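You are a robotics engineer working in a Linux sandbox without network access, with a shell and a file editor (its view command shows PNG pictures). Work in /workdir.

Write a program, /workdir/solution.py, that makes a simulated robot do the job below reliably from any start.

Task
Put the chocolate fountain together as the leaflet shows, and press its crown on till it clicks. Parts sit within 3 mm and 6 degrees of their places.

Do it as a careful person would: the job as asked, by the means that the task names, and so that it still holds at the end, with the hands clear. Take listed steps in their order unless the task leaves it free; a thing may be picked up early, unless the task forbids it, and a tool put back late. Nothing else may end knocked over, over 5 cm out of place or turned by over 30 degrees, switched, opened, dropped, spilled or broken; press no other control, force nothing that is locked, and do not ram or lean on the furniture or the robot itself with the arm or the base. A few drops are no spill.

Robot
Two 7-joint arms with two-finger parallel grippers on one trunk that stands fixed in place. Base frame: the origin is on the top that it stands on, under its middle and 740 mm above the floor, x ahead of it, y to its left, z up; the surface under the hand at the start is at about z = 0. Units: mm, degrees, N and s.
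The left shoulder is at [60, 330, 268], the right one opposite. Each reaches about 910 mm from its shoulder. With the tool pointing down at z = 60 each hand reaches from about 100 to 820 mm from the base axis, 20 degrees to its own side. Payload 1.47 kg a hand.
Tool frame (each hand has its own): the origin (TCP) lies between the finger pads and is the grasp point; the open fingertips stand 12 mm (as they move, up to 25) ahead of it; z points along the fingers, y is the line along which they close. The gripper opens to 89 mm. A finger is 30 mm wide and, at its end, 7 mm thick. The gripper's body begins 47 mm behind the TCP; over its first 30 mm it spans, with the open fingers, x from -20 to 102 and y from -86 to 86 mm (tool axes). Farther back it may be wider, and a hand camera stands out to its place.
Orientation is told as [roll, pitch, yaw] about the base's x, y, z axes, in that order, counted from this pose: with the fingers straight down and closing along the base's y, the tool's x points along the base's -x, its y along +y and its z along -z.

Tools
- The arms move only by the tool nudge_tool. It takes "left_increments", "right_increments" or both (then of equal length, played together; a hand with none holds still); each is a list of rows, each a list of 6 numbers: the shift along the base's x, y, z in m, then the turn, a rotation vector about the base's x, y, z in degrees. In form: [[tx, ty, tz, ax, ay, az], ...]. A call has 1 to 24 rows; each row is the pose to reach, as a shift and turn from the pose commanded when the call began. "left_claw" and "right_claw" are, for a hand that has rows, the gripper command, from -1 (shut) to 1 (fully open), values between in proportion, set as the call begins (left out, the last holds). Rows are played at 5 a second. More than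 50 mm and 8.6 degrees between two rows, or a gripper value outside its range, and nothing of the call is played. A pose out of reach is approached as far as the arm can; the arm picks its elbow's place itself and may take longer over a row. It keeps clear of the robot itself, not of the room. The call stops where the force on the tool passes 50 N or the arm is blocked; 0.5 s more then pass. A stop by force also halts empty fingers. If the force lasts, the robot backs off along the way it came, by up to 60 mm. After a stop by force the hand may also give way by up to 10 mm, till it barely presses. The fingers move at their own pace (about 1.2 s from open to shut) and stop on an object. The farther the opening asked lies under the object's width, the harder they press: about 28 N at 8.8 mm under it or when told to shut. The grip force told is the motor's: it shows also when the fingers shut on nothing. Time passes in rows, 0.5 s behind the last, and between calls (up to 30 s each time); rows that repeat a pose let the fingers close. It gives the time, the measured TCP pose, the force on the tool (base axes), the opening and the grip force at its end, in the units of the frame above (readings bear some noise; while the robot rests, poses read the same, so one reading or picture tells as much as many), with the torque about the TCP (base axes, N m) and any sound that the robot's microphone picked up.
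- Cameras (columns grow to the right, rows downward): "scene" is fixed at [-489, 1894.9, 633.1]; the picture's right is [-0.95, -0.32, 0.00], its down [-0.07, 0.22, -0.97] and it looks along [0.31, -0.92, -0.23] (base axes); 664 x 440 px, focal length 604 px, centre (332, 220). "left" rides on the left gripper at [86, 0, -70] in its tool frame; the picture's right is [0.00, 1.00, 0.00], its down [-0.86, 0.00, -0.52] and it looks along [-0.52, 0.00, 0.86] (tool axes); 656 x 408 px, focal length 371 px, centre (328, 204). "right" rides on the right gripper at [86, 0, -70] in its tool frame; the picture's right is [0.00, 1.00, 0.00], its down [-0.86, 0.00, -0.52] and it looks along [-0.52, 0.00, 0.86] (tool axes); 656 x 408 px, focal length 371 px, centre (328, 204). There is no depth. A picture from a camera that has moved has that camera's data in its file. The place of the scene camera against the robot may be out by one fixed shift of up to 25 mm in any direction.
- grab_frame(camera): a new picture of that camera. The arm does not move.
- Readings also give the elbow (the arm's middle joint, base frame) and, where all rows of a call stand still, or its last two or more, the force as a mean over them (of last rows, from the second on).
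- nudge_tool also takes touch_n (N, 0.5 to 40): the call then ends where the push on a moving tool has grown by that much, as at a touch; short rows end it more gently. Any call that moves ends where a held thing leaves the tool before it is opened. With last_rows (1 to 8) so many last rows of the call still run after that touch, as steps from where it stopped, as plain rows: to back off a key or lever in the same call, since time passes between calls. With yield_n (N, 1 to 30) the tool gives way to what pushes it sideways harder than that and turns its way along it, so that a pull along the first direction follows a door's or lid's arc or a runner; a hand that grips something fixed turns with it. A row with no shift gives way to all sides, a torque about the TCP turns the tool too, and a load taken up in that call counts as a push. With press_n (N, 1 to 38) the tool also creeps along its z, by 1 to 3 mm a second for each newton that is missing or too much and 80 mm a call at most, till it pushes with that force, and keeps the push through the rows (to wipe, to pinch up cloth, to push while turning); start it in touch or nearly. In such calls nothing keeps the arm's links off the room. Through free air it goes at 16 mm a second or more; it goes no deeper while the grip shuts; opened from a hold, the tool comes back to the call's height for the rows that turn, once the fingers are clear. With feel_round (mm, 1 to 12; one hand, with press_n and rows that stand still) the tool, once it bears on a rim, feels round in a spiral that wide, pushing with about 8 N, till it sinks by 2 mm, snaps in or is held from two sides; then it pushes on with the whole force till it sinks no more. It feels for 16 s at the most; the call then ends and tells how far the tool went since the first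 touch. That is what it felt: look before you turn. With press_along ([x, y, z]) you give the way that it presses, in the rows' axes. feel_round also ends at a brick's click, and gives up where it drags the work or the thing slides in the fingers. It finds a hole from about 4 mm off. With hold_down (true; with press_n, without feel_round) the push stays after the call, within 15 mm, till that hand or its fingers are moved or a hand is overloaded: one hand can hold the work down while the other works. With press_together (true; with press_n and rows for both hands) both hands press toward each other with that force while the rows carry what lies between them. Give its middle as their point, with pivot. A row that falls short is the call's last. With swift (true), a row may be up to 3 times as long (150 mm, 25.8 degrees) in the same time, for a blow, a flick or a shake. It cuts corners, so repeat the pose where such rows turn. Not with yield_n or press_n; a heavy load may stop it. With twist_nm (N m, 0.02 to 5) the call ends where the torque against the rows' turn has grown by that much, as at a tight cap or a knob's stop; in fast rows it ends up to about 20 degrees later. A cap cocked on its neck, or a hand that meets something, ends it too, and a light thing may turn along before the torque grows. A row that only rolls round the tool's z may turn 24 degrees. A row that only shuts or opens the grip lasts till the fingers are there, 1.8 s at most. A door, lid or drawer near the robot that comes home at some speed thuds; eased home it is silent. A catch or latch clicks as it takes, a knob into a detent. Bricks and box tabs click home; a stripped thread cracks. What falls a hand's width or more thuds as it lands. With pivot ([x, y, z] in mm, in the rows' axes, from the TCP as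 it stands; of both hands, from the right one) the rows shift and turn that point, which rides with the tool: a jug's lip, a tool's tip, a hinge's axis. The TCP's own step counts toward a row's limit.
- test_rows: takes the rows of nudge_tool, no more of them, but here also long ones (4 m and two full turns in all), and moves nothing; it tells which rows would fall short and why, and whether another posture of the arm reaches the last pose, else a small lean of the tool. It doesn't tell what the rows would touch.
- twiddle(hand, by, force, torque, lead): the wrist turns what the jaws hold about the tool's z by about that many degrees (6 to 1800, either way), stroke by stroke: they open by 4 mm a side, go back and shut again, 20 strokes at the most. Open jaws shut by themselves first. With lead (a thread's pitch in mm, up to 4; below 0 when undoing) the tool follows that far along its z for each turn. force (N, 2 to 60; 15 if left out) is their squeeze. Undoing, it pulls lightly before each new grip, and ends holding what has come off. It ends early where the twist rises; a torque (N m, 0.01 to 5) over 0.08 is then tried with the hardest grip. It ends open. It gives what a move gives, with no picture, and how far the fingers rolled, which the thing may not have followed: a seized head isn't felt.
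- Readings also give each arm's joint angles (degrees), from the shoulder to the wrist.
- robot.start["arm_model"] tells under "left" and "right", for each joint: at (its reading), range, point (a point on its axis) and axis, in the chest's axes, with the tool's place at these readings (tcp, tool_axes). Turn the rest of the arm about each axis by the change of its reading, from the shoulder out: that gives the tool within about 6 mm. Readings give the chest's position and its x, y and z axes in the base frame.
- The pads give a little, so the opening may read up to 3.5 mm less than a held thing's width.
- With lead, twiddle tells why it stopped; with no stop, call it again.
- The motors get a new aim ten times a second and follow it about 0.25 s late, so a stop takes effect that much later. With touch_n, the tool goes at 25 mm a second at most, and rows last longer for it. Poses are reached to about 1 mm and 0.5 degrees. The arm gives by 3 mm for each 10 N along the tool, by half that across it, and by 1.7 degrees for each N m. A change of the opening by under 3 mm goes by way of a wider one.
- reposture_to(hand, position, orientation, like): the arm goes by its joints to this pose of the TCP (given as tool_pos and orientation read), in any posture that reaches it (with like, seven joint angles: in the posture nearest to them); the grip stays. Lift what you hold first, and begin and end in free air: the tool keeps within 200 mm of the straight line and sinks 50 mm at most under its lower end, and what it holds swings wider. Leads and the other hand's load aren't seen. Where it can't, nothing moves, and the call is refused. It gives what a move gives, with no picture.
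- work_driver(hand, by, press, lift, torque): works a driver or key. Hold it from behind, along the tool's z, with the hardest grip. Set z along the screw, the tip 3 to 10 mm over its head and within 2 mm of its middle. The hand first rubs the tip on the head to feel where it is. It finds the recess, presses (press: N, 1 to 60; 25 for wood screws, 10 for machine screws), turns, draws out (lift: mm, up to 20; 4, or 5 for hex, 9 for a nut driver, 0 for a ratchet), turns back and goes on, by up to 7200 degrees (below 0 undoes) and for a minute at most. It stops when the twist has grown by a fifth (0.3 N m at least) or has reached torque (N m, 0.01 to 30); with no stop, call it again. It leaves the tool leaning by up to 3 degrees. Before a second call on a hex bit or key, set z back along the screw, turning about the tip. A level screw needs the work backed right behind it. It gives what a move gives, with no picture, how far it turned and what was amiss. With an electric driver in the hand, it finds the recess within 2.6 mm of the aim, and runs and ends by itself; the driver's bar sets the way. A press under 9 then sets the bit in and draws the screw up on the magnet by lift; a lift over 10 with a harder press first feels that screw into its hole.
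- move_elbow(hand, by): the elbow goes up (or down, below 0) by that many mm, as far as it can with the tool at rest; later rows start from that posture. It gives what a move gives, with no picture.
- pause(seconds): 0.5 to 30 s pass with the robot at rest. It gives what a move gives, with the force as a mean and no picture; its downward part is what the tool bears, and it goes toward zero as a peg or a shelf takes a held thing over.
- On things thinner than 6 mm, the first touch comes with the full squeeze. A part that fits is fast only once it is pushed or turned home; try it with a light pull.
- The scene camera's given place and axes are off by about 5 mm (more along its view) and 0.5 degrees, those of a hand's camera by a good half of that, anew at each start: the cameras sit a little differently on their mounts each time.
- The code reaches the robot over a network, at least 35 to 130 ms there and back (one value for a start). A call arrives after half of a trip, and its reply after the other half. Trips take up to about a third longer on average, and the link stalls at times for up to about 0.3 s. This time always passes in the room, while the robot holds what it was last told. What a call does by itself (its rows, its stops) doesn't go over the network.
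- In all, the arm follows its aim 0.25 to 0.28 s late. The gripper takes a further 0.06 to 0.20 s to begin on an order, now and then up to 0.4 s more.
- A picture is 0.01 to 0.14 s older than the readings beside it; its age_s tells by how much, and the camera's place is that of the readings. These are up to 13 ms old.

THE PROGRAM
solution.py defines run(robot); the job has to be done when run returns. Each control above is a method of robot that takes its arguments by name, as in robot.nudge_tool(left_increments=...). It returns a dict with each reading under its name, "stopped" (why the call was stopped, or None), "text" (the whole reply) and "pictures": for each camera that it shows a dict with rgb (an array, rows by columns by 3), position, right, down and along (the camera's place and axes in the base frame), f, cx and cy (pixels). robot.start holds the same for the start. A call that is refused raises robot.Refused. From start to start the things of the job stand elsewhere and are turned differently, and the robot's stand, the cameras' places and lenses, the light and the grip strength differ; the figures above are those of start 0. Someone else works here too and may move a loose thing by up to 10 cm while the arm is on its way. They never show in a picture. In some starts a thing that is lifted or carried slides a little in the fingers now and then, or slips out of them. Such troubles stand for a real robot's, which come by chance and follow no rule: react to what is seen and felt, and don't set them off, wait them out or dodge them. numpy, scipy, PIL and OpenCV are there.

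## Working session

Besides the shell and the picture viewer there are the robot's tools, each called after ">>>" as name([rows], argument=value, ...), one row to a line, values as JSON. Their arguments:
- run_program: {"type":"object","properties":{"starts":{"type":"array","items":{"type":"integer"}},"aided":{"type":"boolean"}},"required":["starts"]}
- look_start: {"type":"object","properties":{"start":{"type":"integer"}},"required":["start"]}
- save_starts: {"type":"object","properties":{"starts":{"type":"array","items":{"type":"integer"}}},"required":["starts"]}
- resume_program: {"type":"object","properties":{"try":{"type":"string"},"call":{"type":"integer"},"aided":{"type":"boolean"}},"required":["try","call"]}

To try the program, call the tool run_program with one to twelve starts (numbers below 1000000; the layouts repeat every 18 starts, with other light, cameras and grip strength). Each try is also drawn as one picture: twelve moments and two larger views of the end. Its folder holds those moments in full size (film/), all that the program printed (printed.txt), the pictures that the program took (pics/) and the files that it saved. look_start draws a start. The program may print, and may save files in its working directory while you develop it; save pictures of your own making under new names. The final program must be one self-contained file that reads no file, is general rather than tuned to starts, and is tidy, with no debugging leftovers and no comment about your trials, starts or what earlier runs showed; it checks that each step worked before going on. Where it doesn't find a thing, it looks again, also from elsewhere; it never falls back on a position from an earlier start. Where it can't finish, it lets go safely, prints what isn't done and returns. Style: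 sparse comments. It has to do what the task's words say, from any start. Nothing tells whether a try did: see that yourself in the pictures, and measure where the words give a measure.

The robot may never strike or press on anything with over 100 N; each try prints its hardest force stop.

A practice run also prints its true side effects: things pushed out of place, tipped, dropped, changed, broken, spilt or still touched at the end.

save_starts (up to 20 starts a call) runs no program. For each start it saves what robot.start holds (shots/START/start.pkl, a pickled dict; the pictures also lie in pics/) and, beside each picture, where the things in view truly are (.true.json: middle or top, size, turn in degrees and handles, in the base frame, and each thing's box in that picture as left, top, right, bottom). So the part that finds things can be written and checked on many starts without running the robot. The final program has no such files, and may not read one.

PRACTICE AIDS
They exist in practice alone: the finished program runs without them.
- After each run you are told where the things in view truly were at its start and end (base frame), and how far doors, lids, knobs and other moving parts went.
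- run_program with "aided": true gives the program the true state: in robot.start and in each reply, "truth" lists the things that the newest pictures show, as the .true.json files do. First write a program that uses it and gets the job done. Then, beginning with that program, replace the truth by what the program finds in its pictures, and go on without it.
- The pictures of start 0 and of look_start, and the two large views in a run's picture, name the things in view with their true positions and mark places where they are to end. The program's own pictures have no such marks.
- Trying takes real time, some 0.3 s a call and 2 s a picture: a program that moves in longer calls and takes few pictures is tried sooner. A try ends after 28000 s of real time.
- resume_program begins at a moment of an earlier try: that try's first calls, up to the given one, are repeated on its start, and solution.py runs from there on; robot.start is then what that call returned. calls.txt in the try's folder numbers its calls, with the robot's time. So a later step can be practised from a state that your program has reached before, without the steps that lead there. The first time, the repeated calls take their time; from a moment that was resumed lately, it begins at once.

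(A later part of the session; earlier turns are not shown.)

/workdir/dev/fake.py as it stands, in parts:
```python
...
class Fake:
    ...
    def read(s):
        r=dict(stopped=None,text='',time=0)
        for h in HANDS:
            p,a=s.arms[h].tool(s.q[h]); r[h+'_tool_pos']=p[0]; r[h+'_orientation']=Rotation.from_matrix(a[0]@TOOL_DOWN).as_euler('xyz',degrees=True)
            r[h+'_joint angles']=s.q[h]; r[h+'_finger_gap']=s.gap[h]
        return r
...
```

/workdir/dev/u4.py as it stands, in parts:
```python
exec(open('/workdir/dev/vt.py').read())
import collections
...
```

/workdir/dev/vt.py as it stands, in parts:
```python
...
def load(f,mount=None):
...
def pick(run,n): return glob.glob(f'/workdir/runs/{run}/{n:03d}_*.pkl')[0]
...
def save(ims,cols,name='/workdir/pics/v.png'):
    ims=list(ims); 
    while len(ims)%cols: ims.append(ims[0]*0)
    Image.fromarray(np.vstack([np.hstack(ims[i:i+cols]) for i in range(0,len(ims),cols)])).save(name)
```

```bash
cd /workdir && cat > dev/u1.py <<'E'
exec(open('/workdir/dev/vt.py').read())
ims=[]
a=sys.argv[1:]
for r,n in zip(a[::2],a[1::2]):
    for k in n.split(','):
        s=load(pick(r,int(k))); im=s.rgb.copy(); cv2.putText(im,f'{r} #{k}',(5,15),0,.5,(255,255,0)); ims.append(im)
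save(ims,2)
E
python dev/u1.py 019_start12 36,37,39,40; n=$(grep -n "add(crown" runs/019_start115/log.txt | head -1 | cut -d: -f1); sed -n "$n,\$p" runs/019_start115/log.txt | grep -v "rep \|back_off\|park\|candidates\|^ *= crown.*true" | cut -c1-170 | sed 's/^ *//' | head -90
```

```text
[616] add(crown)
[616] take(crown)
[616] reach_for(crown)
nud r [384.1, -558.8, 122.8] [0.0, 44.2, 74.9] F [-0.1, -0.1, 0.0] gap 79.9     
[622] watch(right,crown)
~watch #90 crown[385.9, -557.5, 3.6]t0.6 share 0.77 n 108 err [ 0.9  0.3 -0.4] tilt 0 yaw 33.0
~watch #91 crown[385.8, -557.6, 3.3]t0.6 share 0.78 n 107 err [ 0.8  0.3 -0.7] tilt 0 yaw 33.0
nud r [386.6, -553.6, 85.4] [-0.2, 43.8, 74.7] F [-0.9, 1.0, 0.2] gap 79.9     
[625] watch(right,crown)
~watch #92 crown[385.6, -558.1, 3.0]t0.4 share 0.71 n 131 err [ 0.6 -0.2 -1. ] tilt 0 yaw 33.0
~watch #93 crown[385.5, -558.1, 2.6]t0.3 share 0.71 n 129 err [ 0.6 -0.2 -1.4] tilt 0 yaw 33.0
~take #93 crown[385.7, -557.7, 3.3]t0.7 share 0.72 n 238 err [ 0.7  0.2 -0.7] tilt 0 yaw 33.0
nud r [387.0, -555.3, 44.1] [0.7, 44.0, 75.3] F [0.7, -0.4, 0.7] gap 79.9     
~take #94 crown[385.1, -557.6, 3.0]t0.6 share 0.68 n 160 err [ 0.1  0.5 -1. ] tilt 0 yaw 33.0
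nud r [387.0, -555.3, 44.3] [0.7, 44.0, 75.3] F [-0.3, -0.6, -0.2] gap 53.6     
~load #95 crown[386.4, -558.3, 4.9]t0.8 share 0.81 n 152 err [0.2 0.6 0.9] tilt 0 yaw 33.0
nud r [387.0, -556.2, 122.4] [0.4, 43.8, 75.2] F [0.1, -0.1, -0.6] gap 0.1    stopped in row 8 (right hand): the held thing left the tool 
>> Trying again: the crown slipped out of the fingers.
[638] add(crown)
[638] hunt(crown)
[640] confirm(crown[380.8, -562.7, 4.0]t0.1)
~confirm #97 crown[379.5, -559.0, 1.3]t0.2 share 0.68 n 78 err [ 1.5  0.  -2.7] tilt 0 yaw 40.0
~confirm #97 crown[379.9, -558.2, 2.9]t0.1 share 0.68 n 78 err [ 1.9  0.8 -1.1] tilt 0 yaw 40.0
= crown[379.5, -559.0, 1.3]t0.2
[643] take(crown)
[643] reach_for(crown)
nud r [379.8, -555.8, 122.3] [0.4, 44.0, 75.2] F [-0.2, -0.6, 0.6] gap 80.2     
[649] watch(right,crown)
~watch #98 crown[378.7, -558.4, 0.7]t0.4 share 0.78 n 107 err [ 0.7  0.5 -3.3] tilt 0 yaw 40.0
~watch #99 crown[378.8, -558.4, 2.5]t0.7 share 0.78 n 107 err [ 0.7  0.4 -1.5] tilt 0 yaw 40.0
nud r [380.4, -555.8, 84.5] [-0.5, 43.8, 74.5] F [0.5, 0.2, 1.3] gap 80.2     
[652] watch(right,crown)
~watch #100 crown[378.9, -558.6, 5.0]t0.4 share 0.79 n 132 err [0.8 0.4 1. ] tilt 0 yaw 40.0
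~watch #101 crown[378.9, -558.2, 2.5]t0.4 share 0.68 n 131 err [ 1.   0.9 -1.5] tilt 0 yaw 40.0
~take #101 crown[378.9, -558.4, 4.6]t0.2 share 0.74 n 240 err [0.9 0.6 0.6] tilt 0 yaw 40.0
nud r [379.1, -554.4, 45.5] [-0.1, 44.3, 74.8] F [-0.2, 0.0, 0.0] gap 80.2     
~take #102 crown[378.6, -558.9, 3.5]t0.6 share 0.69 n 168 err [ 0.7  0.  -0.5] tilt 0 yaw 40.0
nud r [379.2, -554.2, 45.5] [-0.1, 44.2, 74.8] F [-1.0, -0.5, -1.2] gap 52.8     
~load #103 crown[378.3, -558.7, 4.9]t0.8 share 0.79 n 157 err [0.1 0.2 0.9] tilt 0 yaw 40.0
nud r [379.6, -553.2, 123.1] [-0.3, 44.0, 74.9] F [0.0, 0.0, -0.1] gap 0.0    stopped in row 8 (right hand): the held thing left the tool 
>> Trying again: the crown slipped out of the fingers.
[664] add(crown)
[664] hunt(crown)
[666] confirm(crown[380.0, -568.7, 4.1]t0.2)
~confirm #105 crown[376.5, -567.2, 3.8]t0.2 share 0.47 n 78 err [ 0.6 -1.2 -4.2] tilt 13 yaw 42.0
~confirm #105 crown[376.4, -567.9, 2.9]t0.2 share 0.47 n 78 err [ 0.4 -1.8 -5.1] tilt 13 yaw 42.0
= crown[376.4, -567.9, 2.9]t0.2
[670] take(crown)
[670] reach_for(crown)
nud r [377.7, -564.9, 124.2] [0.1, 43.9, 60.2] F [0.5, 0.1, 0.8] gap 80.3     
[675] watch(right,crown)
~watch #106 crown[376.8, -563.2, 1.8]t0.1 share 0.56 n 106 err [ 0.8  2.8 -6.2] tilt 13 yaw 42.0
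~watch #107 crown[376.7, -563.2, 1.8]t0.1 share 0.57 n 106 err [ 0.7  2.8 -6.2] tilt 13 yaw 42.0
nud r [377.8, -559.0, 83.0] [0.1, 43.9, 60.2] F [-0.1, -0.5, -0.2] gap 80.3     
[678] watch(right,crown)
~watch #108 crown[376.5, -564.1, 3.9]t0.3 share 0.55 n 132 err [ 0.5  1.9 -4.1] tilt 13 yaw 42.0
~watch #109 crown[376.4, -564.0, 3.9]t0.2 share 0.56 n 132 err [ 0.4  2.  -4.1] tilt 13 yaw 42.0
~take #109 crown[376.6, -564.1, 4.1]t0.6 share 0.53 n 239 err [ 0.5  2.  -3.9] tilt 13 yaw 42.0
nud r [378.5, -563.1, 44.6] [0.0, 43.9, 60.2] F [-0.5, 0.5, 0.0] gap 80.3     
~take #110 crown[376.4, -564.1, 4.7]t0.5 share 0.55 n 157 err [ 0.4  2.  -3.3] tilt 13 yaw 42.0
nud r [378.7, -563.1, 44.1] [-0.3, 44.3, 59.9] F [0.2, -0.4, 0.4] gap 53.1     
~load #111 crown[378.2, -565.2, 3.1]t1.5 share 0.46 n 144 err [ 0.1  1.2 -5. ] tilt 13 yaw 41.0
nud r [379.0, -562.5, 125.0] [-0.3, 44.3, 59.9] F [0.1, 0.3, -0.1] gap 53.1  foot [ 378.5 -564.6   84. ]   
[688] bring(right)
>> Trying again: the crown slipped out of the fingers.
[692] add(crown)
[692] hunt(crown)
[694] confirm(crown[440.6, -470.4, -0.1]t0.0)
~confirm #113 crown[438.0, -460.8, 1.8]t0.1 share 0.35 n 79 err [ 9.   4.2 -2.2] tilt 180 yaw -89.0
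~confirm #113 crown[439.0, -460.1, -0.1]t0.1 share 0.35 n 79 err [10.   4.9 -4.1] tilt 180 yaw -89.0
~confirm #113 crown[422.5, -473.5, 1.9]t0.2 share 0.30 n 81 err [-6.5 -8.5 -2.1] tilt 180 yaw -89.0
= None
[700] confirm(crown[538.5, -230.5, 0.9]t0.0)
~confirm #115 crown[535.0, -239.7, -0.0]t0.1 share 0.50 n 79 err [106.  225.3  -4. ] tilt 180 yaw -89.0
~confirm #115 crown[457.3, -352.7, -0.0]t0.0 share 0.40 n 46 err [ 28.3 112.3  -4. ] tilt 180 yaw -89.0
~confirm #115 crown[536.0, -243.2, 4.2]t0.1 share 0.50 n 79 err [107.  221.8   0.2] tilt 180 yaw -89.0
= crown[536.0, -243.2, 4.2]t0.1
[704] take(crown)
[704] reach_for(crown)
nud r [533.4, -241.2, 125.2] [0.0, 44.2, 150.0] F [-0.2, -0.8, 0.1] gap 79.5     
[710] watch(right,crown)
~watch #116 crown[532.7, -248.1, 4.1]t0.1 share 0.26 n 107 err [103.8 216.9   0.1] tilt 180 yaw -89.0
~watch #116 crown[486.2, -199.1, 3.0]t0.0 share 0.33 n 31 err [ 57.2 265.9  -1. ] tilt 180 yaw -89.0
~watch #116 crown[483.3, -219.9, 1.0]t0.1 share 0.29 n 37 err [ 54.3 245.1  -3. ] tilt 180 yaw -89.0
~watch #117 crown[532.7, -248.1, 4.2]t0.1 share 0.26 n 107 err [103.7 216.9   0.2] tilt 180 yaw -89.0
~watch #117 crown[486.2, -198.8, 3.0]t0.0 share 0.34 n 31 err [ 57.2 266.2  -1. ] tilt 180 yaw -89.0
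~watch #117 crown[479.7, -316.9, 1.0]t0.1 share 0.29 n 42 err [ 50.7 148.1  -3. ] tilt 180 yaw -89.0
~watch #118 crown[532.9, -248.1, 4.0]t0.1 share 0.25 n 107 err [103.9 216.9  -0. ] tilt 180 yaw -89.0
~watch #118 crown[486.0, -199.1, 2.0]t0.0 share 0.32 n 31 err [ 57.  265.9  -2. ] tilt 180 yaw -89.0
~watch #118 crown[486.1, -225.2, 4.0]t0.0 share 0.23 n 38 err [ 57.1 239.8   0. ] tilt 180 yaw -89.0
```

View /workdir/pics/v.png

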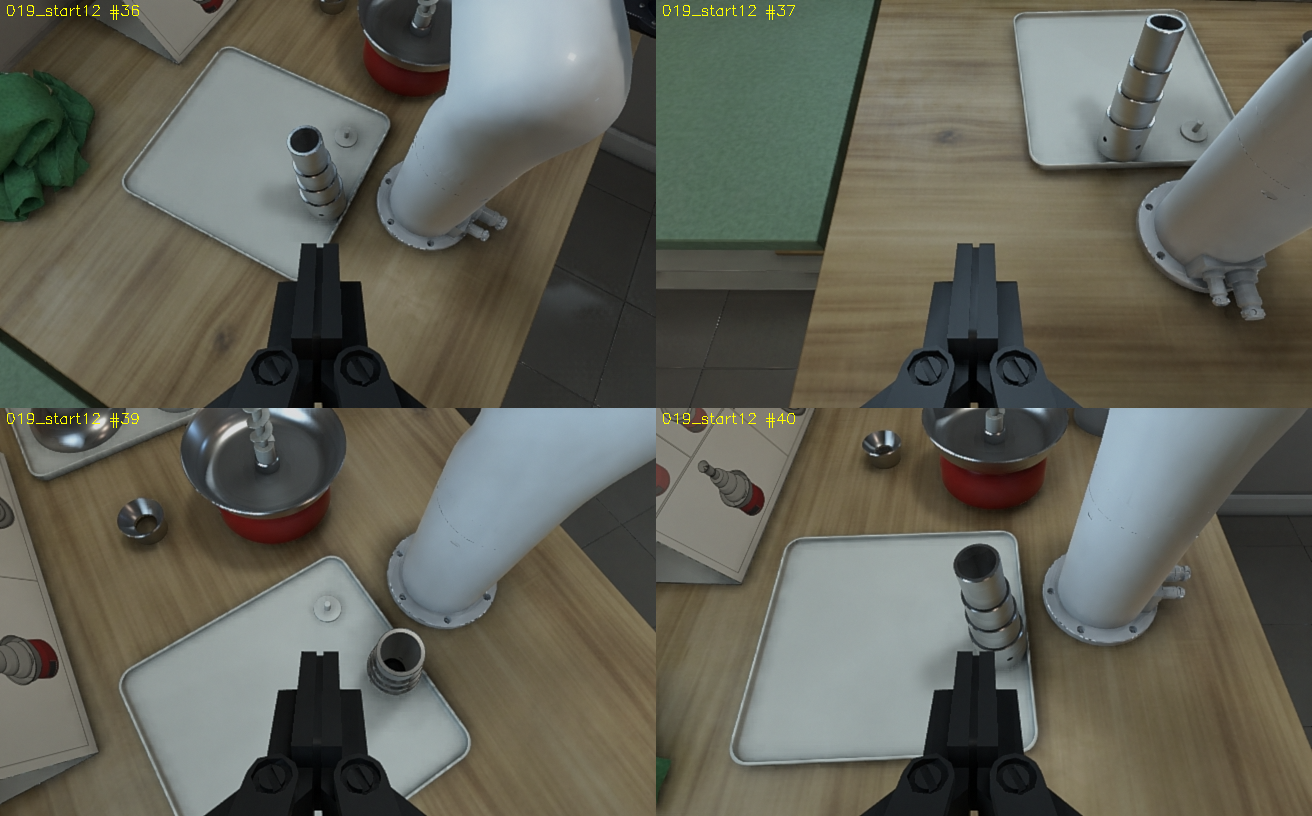

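```bash
cd /workdir && f() { n=$(grep -n "add($2" runs/$1/log.txt | head -1 | cut -d: -f1); sed -n "$n,\$p" runs/$1/log.txt | grep -v "back_off\|park\|candidates\|~watch\|watch(" | sed 's/^ *//; s/stopped in row//; s/(right hand)//' | cut -c1-150; }; f 019_start115 large | sed -n 8,40p; f 019_start115 large | grep "~" | sed -n 6,22p; echo; f 019_start111 small | grep "~\|>>\|rep" | sed -n 3,40p
```

```text
nud r [379.3, -174.0, 133.9] [0.0, 42.0, -75.0] F [0.1, -0.4, -0.5] gap 78.7     
nud r [380.5, -177.9, 89.1] [0.1, 42.0, -75.0] F [0.3, 0.6, 0.2] gap 78.7     
~take #41 large tier[379.0, -169.8, 0.7]t0.8 share 0.77 n 769 err [ 0.  -0.6  0.7] tilt 0 yaw 48.0
nud r [381.5, -178.9, 51.1] [0.0, 42.0, -75.0] F [0.7, -0.6, 0.3] gap 78.7     
~take #42 large tier[379.2, -168.8, 0.2]t0.5 share 0.75 n 446 err [0.4 0.2 0.2] tilt 0 yaw 48.0
nud r [381.4, -178.8, 51.0] [0.0, 42.0, -75.0] F [0.4, -0.3, -0.5] gap 52.0     
~load #43 large tier[378.6, -168.9, 0.6]t0.3 share 0.77 n 426 err [-0.3  0.1  0.6] tilt 0 yaw 49.0
nud r [380.2, -179.4, 130.3] [0.1, 42.0, -75.0] F [-0.5, -0.2, -0.7] gap 52.0  foot [ 377.5 -169.5   79.9]   
[215] bring(right)
rep r [231.7, -147.6, 323.9] [26.8, 45.8, -2.9] F [0.0, 0.1, -0.7] gap 52.0 [49, -33, -32, 137, 28, 98, -143] foot [ 222.5 -127.2  277.5]   
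rep r [156.1, -167.9, 295.4] [0.4, 41.9, 0.1] F [-0.2, 0.8, -0.7] gap 52.0 [64, -36, -27, 139, 14, 104, -134] foot [ 145.9 -167.7  245. ]   
[218] insert(right)
[218] aim(right)
~load #44 large tier[148.9, -167.8, 237.6]t2.4 share 0.74 n 404 err [ 0.1  0.3 -0.4] tilt 3 yaw 124.0
~sight #44 column[146.3, -170.4, 60.0]t0.0 share 0.55 n 161 err [ 1.3 -0.4  0. ] tilt 0 yaw -64.0
nud r [155.1, -170.7, 293.1] [0.7, 44.4, 0.3] F [-0.2, 0.8, -0.8] gap 52.0  foot [ 145.4 -170.4  235.7]   
~load #45 large tier[145.4, -170.4, 235.8]t0.1 share 0.75 n 403 err [ 0.4 -0.4 -0.2] tilt 1 yaw 124.0
~sight #45 column[146.3, -170.3, 60.0]t0.0 share 0.52 n 177 err [ 1.3 -0.3  0. ] tilt 0 yaw -64.0
nud r [156.2, -170.9, 202.7] [0.7, 44.4, 0.2] F [0.3, 0.4, -1.2] gap 52.0  foot [ 146.5 -170.5  145.4]   
nud r [156.4, -169.9, 187.3] [0.2, 44.1, 0.4] F [0.2, 0.5, -0.7] gap 52.0  foot [ 147.  -170.   129.9]   
nud r [156.0, -170.7, 184.4] [0.7, 44.4, 0.8] F [-0.2, -0.4, -1.0] gap 52.0  foot [ 146.3 -170.4  127.1]   
nud r [155.6, -170.4, 155.6] [0.8, 44.5, 0.7] F [0.8, 0.3, 0.7] gap 45.7  foot [ 145.8 -170.    98.3]   12 : TOUCH 
nud r [155.7, -170.4, 155.6] [0.8, 44.5, 0.7] F [-0.2, 0.0, 0.3] gap 45.7  foot [ 145.9 -170.    98.3]   3 : TOUCH 
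nud r [155.7, -170.6, 155.6] [0.7, 44.5, 0.6] F [-0.1, -0.7, 0.9] gap 45.7  foot [ 145.9 -170.3   98.3]   3 : TOUCH 
nud r [155.9, -170.0, 155.5] [0.7, 44.5, 0.6] F [-0.6, 0.2, 0.5] gap 45.7  foot [ 146.1 -169.7   98.2]   5 : TOUCH 
nud r [155.0, -170.6, 158.2] [0.8, 44.4, 0.7] F [0.1, -0.4, -2.2] gap 45.7  foot [ 145.3 -170.2  100.9]   
nud r [157.3, -169.9, 158.5] [0.3, 44.8, 0.4] F [-0.8, 0.1, -1.7] gap 45.7  foot [ 147.2 -169.9  101.2]   
nud r [157.3, -170.6, 155.4] [0.3, 44.8, 0.4] F [-1.4, 0.7, -0.5] gap 45.7  foot [ 147.2 -170.6   98.1]   3 : TOUCH 
nud r [156.9, -170.7, 155.4] [0.4, 44.1, 0.5] F [0.1, -0.3, 0.2] gap 45.7  foot [ 147.5 -170.6   98. ]   3 : TOUCH 
nud r [157.3, -170.6, 155.2] [0.2, 44.5, 0.3] F [0.2, -0.1, 0.1] gap 45.7  foot [ 147.5 -170.7   97.9]   3 : TOUCH 
nud r [157.4, -170.4, 155.2] [0.2, 44.5, 0.3] F [-0.8, 0.8, 0.8] gap 45.7  foot [ 147.6 -170.5   97.9]   4 : TOUCH 
nud r [157.2, -170.5, 157.8] [0.3, 44.4, 0.4] F [0.0, -0.8, -1.7] gap 45.7  foot [ 147.5 -170.5  100.5]   
nud r [156.9, -169.5, 158.0] [0.2, 44.4, 0.3] F [0.6, -0.3, -2.4] gap 45.7  foot [ 147.2 -169.6  100.7]   
~load #45 large tier[145.4, -170.4, 235.8]t0.1 share 0.75 n 403 err [ 0.4 -0.4 -0.2] tilt 1 yaw 124.0
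~sight #45 column[146.3, -170.3, 60.0]t0.0 share 0.52 n 177 err [ 1.3 -0.3  0. ] tilt 0 yaw -64.0
~load #46 large tier[146.5, -171.3, 234.9]t0.3 share 0.07 n 385 err [ 2.6 -0.4  7.9] tilt 1 yaw 126.0
~sight #46 column[145.5, -164.2, 60.0]t0.0 share 0.25 n 163 err [   1.5    6.8 -137. ] tilt 1 yaw -61.0
~inspect #50 basin[144.6, -171.1, 56.0]t0.0 share 0.57 n 359 err [ 0.6 -0.1 -0.5] tilt 0 yaw 57.0
~load #51 large tier[145.1, -170.7, 246.0]t0.2 share 0.14 n 384 err [ 0.1  0.3 11. ] tilt 5 yaw 158.0
~sight #51 column[149.3, -164.6, 60.0]t0.0 share 0.23 n 161 err [   6.3    7.4 -145. ] tilt 5 yaw -28.0
~look_on #52 basin[143.2, -169.4, 56.0]t0.0 share 0.65 n 122 err [-0.8  1.6 -0.5] tilt 0 yaw 57.0
~load #53 large tier[139.6, -173.6, 230.6]t6.9 share 0.45 n 399 err [0.6 0.4 1.5] tilt 8 yaw 158.0
~sight #53 column[130.2, -177.2, 60.0]t0.0 share 0.18 n 154 err [ -13.8   -5.2 -139. ] tilt 8 yaw -28.0
~look_on #54 basin[143.2, -169.6, 56.0]t0.0 share 0.64 n 123 err [-0.8  1.4 -0.5] tilt 0 yaw 57.0
~load #55 large tier[140.0, -174.4, 233.0]t4.3 share 0.47 n 422 err [1.2 0.4 1. ] tilt 5 yaw 158.0
~sight #55 column[133.6, -180.8, 60.0]t0.0 share 0.13 n 143 err [  -9.4   -7.8 -141. ] tilt 5 yaw -28.0
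~look_on #56 basin[143.2, -169.6, 56.0]t0.0 share 0.63 n 123 err [-0.8  1.4 -0.5] tilt 0 yaw 57.0
~load #57 large tier[142.9, -172.7, 234.7]t3.2 share 0.47 n 434 err [ 0.8 -0.1  1.7] tilt 4 yaw 158.0
~sight #57 column[144.2, -171.7, 60.0]t0.0 share 0.19 n 181 err [  -0.8    0.3 -143. ] tilt 4 yaw -28.0
~look_on #58 basin[143.2, -169.5, 56.0]t0.0 share 0.64 n 123 err [-0.8  1.5 -0.5] tilt 0 yaw 57.0

~take #57 small tier[265.0, -195.0, 4.4]t0.0 share 0.78 n 766 err [-0.   0.   0.4] tilt 0 yaw 90.0
~take #58 small tier[265.2, -195.1, 4.5]t0.3 share 0.75 n 539 err [0.3 0.  0.5] tilt 0 yaw 90.0
~load #59 small tier[266.3, -195.1, 4.4]t0.2 share 0.74 n 413 err [ 0.4 -0.1  0.4] tilt 0 yaw 90.0
rep r [325.5, -90.7, 308.0] [-27.3, 51.8, 94.4] F [0.0, -0.3, -1.4] gap 40.6 [-19, -46, 73, 126, -13, 79, 120] foot [ 347.1 -104.3  262.9]   
rep r [331.2, 21.6, 295.9] [-0.1, 41.7, 149.8] F [-0.4, -0.4, 0.3] gap 40.6 [-15, -26, 76, 119, -18, 69, 96] foot [340.2  16.4 245.2]   
~load #60 small tier[340.1, 16.4, 245.4]t0.2 share 0.76 n 410 err [0.2 0.4 0.4] tilt 0 yaw 150.0
~sight #60 column[342.2, 12.4, 60.0]t0.0 share 0.42 n 99 err [ 2.2 -3.6  0. ] tilt 0 yaw -10.0
~load #61 small tier[342.0, 12.2, 235.3]t0.2 share 0.77 n 413 err [-0.1  0.1  0.3] tilt 0 yaw 150.0
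~sight #61 column[343.0, 14.5, 60.0]t0.0 share 0.43 n 107 err [ 3.  -1.5  0. ] tilt 0 yaw -10.0
~load #62 small tier[343.9, 14.6, 235.2]t0.3 share 0.75 n 413 err [-0.2 -0.5  1.2] tilt 0 yaw 150.0
~sight #62 column[339.3, 12.4, 60.0]t0.0 share 0.38 n 127 err [-0.7 -3.6  0. ] tilt 0 yaw -10.0
~load #63 small tier[340.0, 12.9, 234.7]t0.2 share 0.78 n 412 err [ 0.1 -0.   0.7] tilt 0 yaw 150.0
~sight #63 column[343.0, 14.2, 60.0]t0.0 share 0.42 n 125 err [ 3.  -1.8  0. ] tilt 0 yaw -10.0
~load #64 small tier[341.7, 13.7, 234.6]t0.2 share 0.76 n 412 err [-0.2 -0.2  0.6] tilt 0 yaw 150.0
~sight #64 column[342.3, 12.7, 60.0]t0.0 share 0.39 n 107 err [ 2.3 -3.3  0. ] tilt 0 yaw -10.0
~load #65 small tier[342.4, 12.8, 235.5]t1.7 share 0.78 n 411 err [-0.1  0.5  0.5] tilt 2 yaw 150.0
~sight #65 column[339.0, 12.8, 60.0]t0.0 share 0.36 n 122 err [-1.  -3.2  0. ] tilt 0 yaw -10.0
~load #66 small tier[338.4, 12.8, 234.3]t0.2 share 0.78 n 410 err [-0.5 -0.2  0.3] tilt 0 yaw 150.0
~sight #66 column[338.7, 12.4, 60.0]t0.0 share 0.44 n 118 err [-1.3 -3.6  0. ] tilt 0 yaw -10.0
~load #67 small tier[338.7, 11.4, 235.1]t0.1 share 0.77 n 408 err [-0.3 -0.6  0.1] tilt 0 yaw 150.0
~sight #67 column[340.3, 18.7, 60.0]t0.0 share 0.41 n 142 err [0.3 2.7 0. ] tilt 0 yaw -10.0
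~load #68 small tier[340.4, 18.0, 235.6]t0.2 share 0.76 n 410 err [-0.7 -0.1  0.6] tilt 0 yaw 150.0
~sight #68 column[341.0, 11.7, 60.0]t0.0 share 0.39 n 136 err [ 1.  -4.3  0. ] tilt 0 yaw -10.0
~load #69 small tier[340.3, 12.5, 234.0]t0.4 share 0.77 n 412 err [0.4 0.5 1. ] tilt 0 yaw 150.0
~sight #69 column[340.1, 19.2, 60.0]t0.0 share 0.39 n 147 err [0.1 3.2 0. ] tilt 0 yaw -10.0
~load #70 small tier[341.2, 19.8, 235.8]t0.3 share 0.75 n 407 err [0.2 0.7 0.8] tilt 0 yaw 150.0
~sight #70 column[336.7, 14.2, 60.0]t0.0 share 0.38 n 132 err [-3.3 -1.8  0. ] tilt 0 yaw -10.0
~load #71 small tier[337.0, 14.3, 235.0]t0.1 share 0.79 n 412 err [-0.1  0.3  1. ] tilt 0 yaw 150.0
~sight #71 column[338.8, 12.5, 60.0]t0.0 share 0.50 n 116 err [-1.2 -3.5  0. ] tilt 0 yaw -10.0
>> Trying again: the small tier cannot be lined up.
rep r [329.1, 18.2, 294.7] [-0.2, 44.1, 149.6] F [-1.1, -0.2, 0.5] gap 40.6 [-15, -30, 76, 120, -17, 68, 96] foot [338.9  12.7 244.9]   
~load #72 small tier[338.9, 12.8, 245.0]t0.3 share 0.76 n 407 err [-0.2  0.7  1. ] tilt 0 yaw 150.0
~sight #72 column[336.9, 16.4, 60.0]t0.0 share 0.39 n 131 err [-3.1  0.4  0. ] tilt 0 yaw -10.0
~load #73 small tier[336.0, 15.6, 234.6]t0.4 share 0.80 n 410 err [ 0.1 -0.4  0.6] tilt 0 yaw 150.0
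~sight #73 column[338.6, 12.9, 60.0]t0.0 share 0.47 n 119 err [-1.4 -3.1  0. ] tilt 0 yaw -10.0
~load #74 small tier[339.4, 13.4, 235.7]t0.4 share 0.77 n 409 err [ 0.4 -0.5  0.7] tilt 0 yaw 150.0
~sight #74 column[340.5, 12.5, 60.0]t0.0 share 0.42 n 106 err [ 0.5 -3.5  0. ] tilt 0 yaw -10.0
~load #75 small tier[340.7, 12.1, 235.3]t1.2 share 0.76 n 408 err [-0.1 -0.2  0.3] tilt 1 yaw 150.0
```

```bash
cd /workdir && ls && ls dev && wc -l dev/p*.py && cat build.sh && cat dev/p1_kin.py dev/p2_plan.py
```

```text
build.sh
dev
pics
runs
shots
solution.py
start0
tab.py
cal6.pkl
cal6b.pkl
crop.py
d1.py
d2.py
d3.py
e1.py
e2.py
e3.py
e4.py
fake.py
fk.sh
g1.py
gv.py
k1.py
k2.py
k3.py
lib0.py
mont.py
mounts.pkl
mounts2.pkl
old_p5_job.txt
p1_kin.py
p2_plan.py
p3a_vis.py
p3b_find.py
p4_cell.py
p5_find.py
p6_job.py
sub.py
sum.py
t1.py
t10.py
t11.py
t12.py
t13.py
t14.py
t15.py
t16.py
t17.py
t18.py
t19.py
t2.py
t20.py
t21.py
t3.py
t4.py
t5.py
t6.py
t7.py
t8.py
t9.py
u1.py
u2.py
u3.py
u4.py
vt.py
x_aid.py
x_bot.py
x_exp.py
x_log.py
  242 dev/p1_kin.py
  120 dev/p2_plan.py
  395 dev/p3a_vis.py
   40 dev/p3b_find.py
  242 dev/p4_cell.py
  179 dev/p5_find.py
  377 dev/p6_job.py
 1595 total
#!/bin/bash
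# build.sh [extra dev modules]
cd /workdir; cat dev/p[0-9]*.py $(for m in "$@"; do echo dev/x_$m.py; done) > solution.py; python -c "import ast;ast.parse(open('solution.py').read())"
"""Assembles the chocolate fountain: basin, auger, column, three tiers, crown."""
import contextlib
import itertools
import re

import cv2
import numpy as np
from scipy.spatial.transform import Rotation

HANDS = ("left", "right")
UP = np.array([0.0, 0.0, 1.0])
TOOL_DOWN = np.diag([-1.0, 1.0, -1.0])


class Trouble(Exception):
    """A step went wrong and may be tried again."""


class NoWay(Trouble):
    """An arm cannot get to where it is wanted."""


class Hopeless(Exception):
    """The job cannot be finished."""


# ---------------------------------------------------------------- geometry

def turn(axis, angle):
    """Rotation matrices about the x, y or z axis (0, 1, 2); the angle is in degrees."""
    a = np.radians(np.asarray(angle, float))
    i, j = (axis + 1) % 3, (axis + 2) % 3
    m = np.zeros(a.shape + (3, 3))
    m[..., axis, axis] = 1
    m[..., i, i] = m[..., j, j] = np.cos(a)
    m[..., j, i] = np.sin(a)
    m[..., i, j] = -np.sin(a)
    return m


def from_vector(degrees):
    return Rotation.from_rotvec(degrees, degrees=True).as_matrix()


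def to_vector(matrix):
    return Rotation.from_matrix(matrix).as_rotvec(degrees=True)


def attitude(yaw, lean=0.0):
    """Tool axes; a positive lean tips the hand toward its camera's side."""
    return turn(2, yaw) @ TOOL_DOWN @ turn(1, -lean)


def unit(v):
    return v / np.maximum(np.linalg.norm(v, axis=-1, keepdims=True), 1e-9)


def wrap(angle, period=360.0):
    return (angle + period / 2) % period - period / 2


def beads(a, b, radius, spacing=0.9):
    """Spheres (x, y, z, r) that fill the capsule from a to b."""
    n = int(np.ceil(np.linalg.norm(np.subtract(a, b)) / (spacing * radius))) + 1
    return np.c_[np.linspace(a, b, n), np.full(n, radius)]


class Pose:
    """A place and axes. A part's pose bears its name; its place is the middle of its foot."""

    def __init__(self, place, axes=None, name=None):
        self.place = np.array(place, float)
        self.axes = np.eye(3) if axes is None else axes
        self.name = name

    def __matmul__(self, other):
        return Pose(self.point(other.place), self.axes @ other.axes, other.name)

    def inverse(self):
        return Pose(-self.place @ self.axes, self.axes.T)

    def point(self, local):
        return self.place + local @ self.axes.T

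    def local(self, points):
        return (points - self.place) @ self.axes

    def moved(self, shift=0.0, spin=(0, 0, 0), pivot=0.0):
        """Shifted, and turned about the point that lies pivot mm up its axis."""
        rotation, lever = from_vector(spin), self.axes[:, 2] * pivot
        return Pose(self.place + shift + lever - rotation @ lever, rotation @ self.axes, self.name)

    def at(self, height):
        return self.place + self.axes[:, 2] * height

    @property
    def shape(self):
        return SHAPES[self.name]

    @property
    def middle(self):
        return self.at(self.shape.height / 2)

    @property
    def tilt(self):
        return np.degrees(np.arccos(np.clip(self.axes[2, 2], -1, 1)))


# -------------------------------------------------------------- kinematics

# The right arm with all joints at zero, from its shoulder; the left arm is its mirror image.
JOINT_POINTS = np.array([[0, 0, 0], [0, 0, 0], [0, 0, 293], [52.5, 0, 293],
                         [-25, 0, 635.5], [-25, 0, 635.5], [-101, 0, 732.5]])
JOINT_AXES = (2, 1, 2, 1, 2, 1, 2)
TCP_POINT = np.array([-101, 0, 882.4])
TCP_AXES = np.diag([-1.0, -1.0, 1.0])
LINK_CAPSULES = [
    (0, (0, 0, -250), (0, 0, -110), 50), (1, (0, 0, -70), (0, 0, 0), 49),
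    (1, (0, 35, 0), (0, 75, 0), 50), (2, (0, 80, 40), (0, 80, 120), 46),
    (2, (0, 40, 120), (0, 0, 120), 49), (2, (0, 0, 160), (0, 0, 200), 49),
    (3, (10, 0, 240), (45, 15, 293), 52), (3, (52, -30, 293), (52, -70, 293), 49),
    (4, (30, -75, 325), (-25, -75, 390), 44), (4, (-25, -35, 390), (-25, 0, 390), 47),
    (4, (-25, 0, 435), (-25, 0, 480), 47), (5, (-25, -25, 520), (-25, -55, 560), 38),
    (5, (-25, -58, 598), (-25, -58, 635), 40), (5, (-25, -15, 635), (-25, 35, 635), 44),
    (6, (-63, 20, 635), (-101, 0, 635), 44), (6, (-101, 0, 675), (-101, 0, 730), 42)]
LINK_BALLS = np.vstack([beads(a, b, r) for _, a, b, r in LINK_CAPSULES])
LINK_OF_BALL = np.concatenate([[k] * len(beads(a, b, r)) for k, a, b, r in LINK_CAPSULES])
# The first balls lie on the first joint's axis and stay where they are.
TRUNK_BALLS = int((np.cumsum(np.abs(LINK_BALLS[:, :2]).sum(1)) == 0).sum())
MAST = np.vstack([beads((0, 0, 20), (0, 0, 80), 54), beads((-70, 0, 115), (50, 0, 115), 33),
                  beads((0, 0, 135), (-138, 0, 735), 28, 1.2), [[-100, 0, 850, 110]]])


def tip_reach(gap):
    """How far the fingertips stand ahead of the TCP at this opening."""
    return 25.0 - 13.0 * (gap / 89.0) ** 2.5


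def hand_balls(gap):
    """Spheres round the gripper and its camera, in the tool frame."""
    tip = tip_reach(gap)
    balls = [beads((0, 0, -120), (0, 0, -112), 42), beads((0, -28, -92), (0, 28, -92), 30),
             beads((0, -30, -68), (0, 30, -68), 21), beads((88, 0, -84), (98, 0, -84), 23),
             beads((65, 0, -100), (45, 0, -108), 12, 2), beads((-42, 0, -90), (-42, 0, -108), 17, 2)]
    for s in (-1, 1):
        y = s * (gap / 2 + 7)
        balls += [beads((x, y, tip - 8), (x, y + 3 * s, tip - 44), 8, 1.5) for x in (-8, 8)]
        balls.append(beads((0, y + 12 * s, tip - 62), (0, s * (gap / 4 + 42), -72), 20))
    return np.vstack(balls)


class Arm:
    def __init__(self, side, start):
        model = start["arm_model"][side]
        self.mirror = np.array([1.0, -1.0 if side == "left" else 1.0, 1.0])
        self.flip = np.outer(self.mirror, self.mirror)
        self.shoulder = np.add(model["point"][0], start["chest position"])
        self.low, self.high = np.array(model["range"]).T

    def frames(self, q):
        q = np.atleast_2d(q)
        rot, shift = [np.tile(np.eye(3), (len(q), 1, 1))], [np.zeros((len(q), 3))]
        for point, axis, angle in zip(JOINT_POINTS, JOINT_AXES, q.T):
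            rot.append(rot[-1] @ turn(axis, angle))
            shift.append(shift[-1] + (rot[-2] - rot[-1]) @ point)
        return np.stack(rot, 1), np.stack(shift, 1)

    def tool(self, q, frames=None):
        rot, shift = frames or self.frames(q)
        place = (rot[:, 7] @ TCP_POINT + shift[:, 7]) * self.mirror + self.shoulder
        return place, rot[:, 7] @ TCP_AXES * self.flip

    def balls(self, q, on_tool):
        """Centres (postures, balls, 3) and radii of the links' spheres, then the tool's."""
        rot, shift = frames = self.frames(q)
        links = np.einsum("nbij,bj->nbi", rot[:, LINK_OF_BALL], LINK_BALLS[:, :3])
        links = (links + shift[:, LINK_OF_BALL]) * self.mirror + self.shoulder
        place, axes = self.tool(q, frames)
        hand = place[:, None] + on_tool[:, :3] @ axes.transpose(0, 2, 1)
        return np.concatenate([links, hand], 1), np.r_[LINK_BALLS[:, 3], on_tool[:, 3]]

    def postures(self, place, axes, step=8.0):
        """All postures for a tool pose, with the last joint in steps."""
        q7 = np.arange(self.low[6] + 15, self.high[6] - 14, step)
        r6 = (axes * self.flip) @ TCP_AXES @ turn(2, -q7)
        wrist = (place - self.shoulder) * self.mirror - r6 @ (TCP_POINT - JOINT_POINTS[5])
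        upper, fore = JOINT_POINTS[3], JOINT_POINTS[5] - JOINT_POINTS[3]
        bend = ((wrist ** 2).sum(1) - upper @ upper - fore @ fore) / (
            2 * np.linalg.norm(upper) * np.linalg.norm(fore))
        q4 = np.degrees(np.arctan2(upper[0], upper[2]) - np.arctan2(fore[0], fore[2])
                        + np.arccos(np.clip(bend, -1, 1)))
        r34 = turn(1, q4)
        w3, w = unit(upper + r34 @ fore), unit(wrist)
        n3 = np.cross([0, 1, 0], w3)
        lean = (w * r6[:, :, 1]).sum(1)
        across = r6[:, :, 1] - lean[:, None] * w
        swing = -(r34[:, :, 2] * w3).sum(1) * lean / (
            (r34[:, :, 2] * n3).sum(1) * np.linalg.norm(across, axis=1) + 1e-9)
        valid = (np.abs(bend) < 0.97) & (np.abs(swing) < 1)
        swing = np.clip(swing, -1, 1)[:, None]
        found = []
        for side in (1, -1):
            n = swing * unit(across) + side * np.sqrt(1 - swing ** 2) * np.cross(w, unit(across))
            r3 = np.stack([n, np.cross(w, n), w], 2) @ np.stack([n3, np.cross(w3, n3), w3], 1)
            r56 = (r3 @ r34).transpose(0, 2, 1) @ r6
            q5 = np.arctan2(-r56[:, 0, 1], r56[:, 1, 1])
            q6 = np.arctan2(-r56[:, 2, 0], r56[:, 2, 2])
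            for s in (1, -1):
                q123 = [np.arctan2(s * r3[:, 1, 2], s * r3[:, 0, 2]),
                        s * np.arccos(np.clip(r3[:, 2, 2], -1, 1)),
                        np.arctan2(s * r3[:, 2, 1], -s * r3[:, 2, 0])]
                found.append(np.c_[np.degrees(q123).T, q4, np.degrees([q5, q6]).T, q7][valid])
        found = np.vstack(found)
        return found[self.slack(found) > 8]

    def slack(self, q):
        return np.minimum(q - self.low, self.high - q).min(-1)

    def follow(self, q, place, axes, steps=4):
        """The postures (postures, steps, 7) passed when the tool goes straight to a pose."""
        q = np.array(np.atleast_2d(q), float)
        here, facing = self.tool(q)
        spin = to_vector(axes @ facing.transpose(0, 2, 1))
        passed = []
        for k in range(1, steps + 1):
            aim = here + (place - here) * k / steps
            aim_axes = from_vector(spin * k / steps) @ facing
            for _ in range(3):
                rot, shift = frames = self.frames(q)
                p, r = self.tool(q, frames)
                error = np.c_[(aim - p) * self.mirror / 300, self.mirror * self.mirror[1]
                              * np.radians(to_vector(aim_axes @ r.transpose(0, 2, 1)))]
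                hinge = np.stack([rot[:, i, :, a] for i, a in enumerate(JOINT_AXES)], 1)
                pivot = np.einsum("nbij,bj->nbi", rot[:, :7], JOINT_POINTS) + shift[:, :7]
                lever = ((p - self.shoulder) * self.mirror)[:, None] - pivot
                jac = np.concatenate([np.cross(hinge, lever) / 300, hinge], 2)
                gram = jac.transpose(0, 2, 1) @ jac + 1e-4 * np.eye(6)
                q += np.degrees(jac @ np.linalg.solve(gram, error[..., None]))[..., 0]
            passed.append(q.copy())
        passed = np.stack(passed, 1)
        passed[np.linalg.norm(self.tool(q)[0] - place, axis=1) > 2] = 999
        return passed


# ---------------------------------------------------------------- planning

# Room to keep from: the bench, the side wall, the back of the bench, the parts, the rest of
# the robot, and the arm itself.
MARGINS = np.array([4.0, 10.0, 4.0, 8.0, 23.0, 24.0])
COMFORT = np.array([15.0, 40.0, 45.0, 30.0, 55.0, 50.0])
# The side wall and the leaflet's foot are taken to be this near, unless parts stand beyond.
NEAREST_WALL, NEAREST_BACK = -490.0, 460.0


def apart(a, ra, b, rb):
    """Smallest gap between the spheres a (postures, balls, 3) and b (..., balls, 3)."""
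    square = ((a ** 2).sum(-1)[..., None] + (b ** 2).sum(-1)[..., None, :]
              - 2 * a @ np.swapaxes(b, -1, -2))
    return (np.sqrt(np.maximum(square, 0)) - ra[:, None] - rb).min((1, 2))


class Space:
    """What one arm has to keep clear of. Drums are upright cylinders: x, y, r, top, and 1 for
    those that the hand itself may come close to. Spots are places where parts have stood."""

    def __init__(self, arm, on_tool, drums, others, spots):
        self.arm, self.on_tool = arm, on_tool
        self.drums = np.array(list(drums) + [[0, 0, 0, -999, 0]], float)
        self.others = np.vstack([others, MAST])
        self.wall = min([NEAREST_WALL] + [y - 75 for _, y in spots])
        self.bays = [(x + 45, y) for x, y in spots if x + 45 > NEAREST_BACK]

    def gaps(self, q):
        q = np.atleast_2d(q)
        if len(q) > 400:
            return np.vstack([self.gaps(q[i:i + 400]) for i in range(0, len(q), 400)])
        every, radii = self.arm.balls(q, self.on_tool)
        link = np.r_[LINK_OF_BALL, np.full(len(self.on_tool), 7)]
        c, r = every[:, TRUNK_BALLS:], radii[TRUNK_BALLS:]
        x, y, z = np.moveaxis(c, -1, 0)
        back = NEAREST_BACK
        for bay_x, bay_y in self.bays:
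            back = np.maximum(back, bay_x - np.maximum(np.abs(y - bay_y) - 110, 0))
        # The leaflet leans back from the line x = back; the window is behind it.
        slope = ((back + 0.45 * z - x) * 0.91, back + 170 - x)
        side = np.hypot(x[..., None] - self.drums[:, 0], y[..., None] - self.drums[:, 1])
        side, above = side - self.drums[:, 2], z[..., None] - self.drums[:, 3]
        drums = np.where((side > 0) & (above > 0), np.hypot(side, above), np.maximum(side, above))
        drums += 999 * np.outer(link[TRUNK_BALLS:] == 7, self.drums[:, 4])

        def own(far, near):
            return apart(every[:, far], radii[far], every[:, near], radii[near])

        itself = np.minimum.reduce([own(link >= 6, link <= 3), own(link >= 4, link <= 1),
                                    own(link == 7, link == 4)])
        return np.c_[(z - r).min(1), (y - r).min(1) - self.wall, (np.minimum(*slope) - r).min(1),
                     (drums.min(2) - r).min(1),
                     apart(c, r, self.others[:, :3], self.others[:, 3]), itself]

    def cost(self, q):
        """How awkward postures are; infinite where they are not clear."""
        q = np.atleast_2d(q)
        gaps, slack = self.gaps(q), self.arm.slack(q)
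        tight = np.maximum(COMFORT - gaps, 0) / (COMFORT - MARGINS)
        elbow = self.arm.balls(q, self.on_tool[:0])[0][:, LINK_OF_BALL == 3, 2].mean(1)
        cost = (tight ** 2).sum(1) * 3 + (np.maximum(35 - slack, 0) / 20) ** 2
        cost += (np.maximum(520 - elbow, 0) / 220) ** 2 + (q[:, 4] / 140) ** 2
        return np.where((gaps >= MARGINS).all(1) & (slack > 8), cost, np.inf)

    def route(self, a, b, rng, most_tilt=180.0):
        """Postures that lead from a to b in clear straight joint moves, or None."""
        ends = self.gaps([a, b])
        axes = self.arm.tool([a, b])[1]
        upright = axes[0].T @ UP

        def clear(p, q):
            n = int(np.abs(q - p).max() / 2.5) + 2
            way = np.linspace(p, q, n)
            place, facing = self.arm.tool(way)
            chord = np.linspace(place[0], place[-1], n)
            if (np.linalg.norm(place - chord, axis=1).max() > 160
                    or place[:, 2].min() < min(place[0, 2], place[-1, 2]) - 35
                    or (facing @ upright)[:, 2].min() < np.cos(np.radians(most_tilt)) - 1e-9):
                return False
            # Close to an end, no more room is asked for than there is at that end.
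            need = np.minimum.reduce([
                np.tile(MARGINS + 8, (n, 1)),
                ends[0] - 2 + 0.25 * np.maximum(np.abs(way - a).max(1, keepdims=True) - 15, 0),
                ends[1] - 2 + 0.25 * np.maximum(np.abs(way - b).max(1, keepdims=True) - 15, 0)])
            return all((self.gaps(way[s]) >= need[s]).all() for s in (np.s_[2::5], np.s_[:]))

        if clear(a, b):
            return [b]
        vias = []
        for q in (a, b):
            place, facing = self.arm.tool(q)
            for shift in itertools.product((0, -70), (0, -70, 70), (60, 140)):
                vias.append(self.arm.follow(q, place[0] + shift, facing[0], 2)[0, -1])
        vias = np.array(vias)
        for spread, count in ((12, 120), (25, 200), (45, 400)):
            ends_of = np.vstack([a, vias[:12]]), np.vstack([b, vias[12:]])
            share = rng.random((count, 1))
            more = (ends_of[0][rng.integers(0, 13, count)] * share
                    + ends_of[1][rng.integers(0, 13, count)] * (1 - share))
            vias = np.vstack([vias, more + rng.normal(0, spread, more.shape)])
            good = vias[self.arm.slack(vias) > 6]
            good = good[(self.gaps(good) > MARGINS + 10).all(1)]
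            good = good[(self.arm.tool(good)[1] @ upright)[:, 2] >= np.cos(np.radians(most_tilt))]
            good = good[np.argsort(np.linalg.norm(good - a, axis=1)
                                   + np.linalg.norm(good - b, axis=1))][:spread * 3]
            from_a, to_b = [], []
            for via in good:
                first, second = clear(a, via), clear(via, b)
                if first and second:
                    return [via, b]
                from_a += [via] * first
                to_b += [via] * second
            pairs = sorted(itertools.product(from_a, to_b), key=lambda p: np.abs(p[0] - p[1]).max())
            for p, q in pairs[:spread * 2]:
                if clear(p, q):
                    return [p, q, b]
        return None
```

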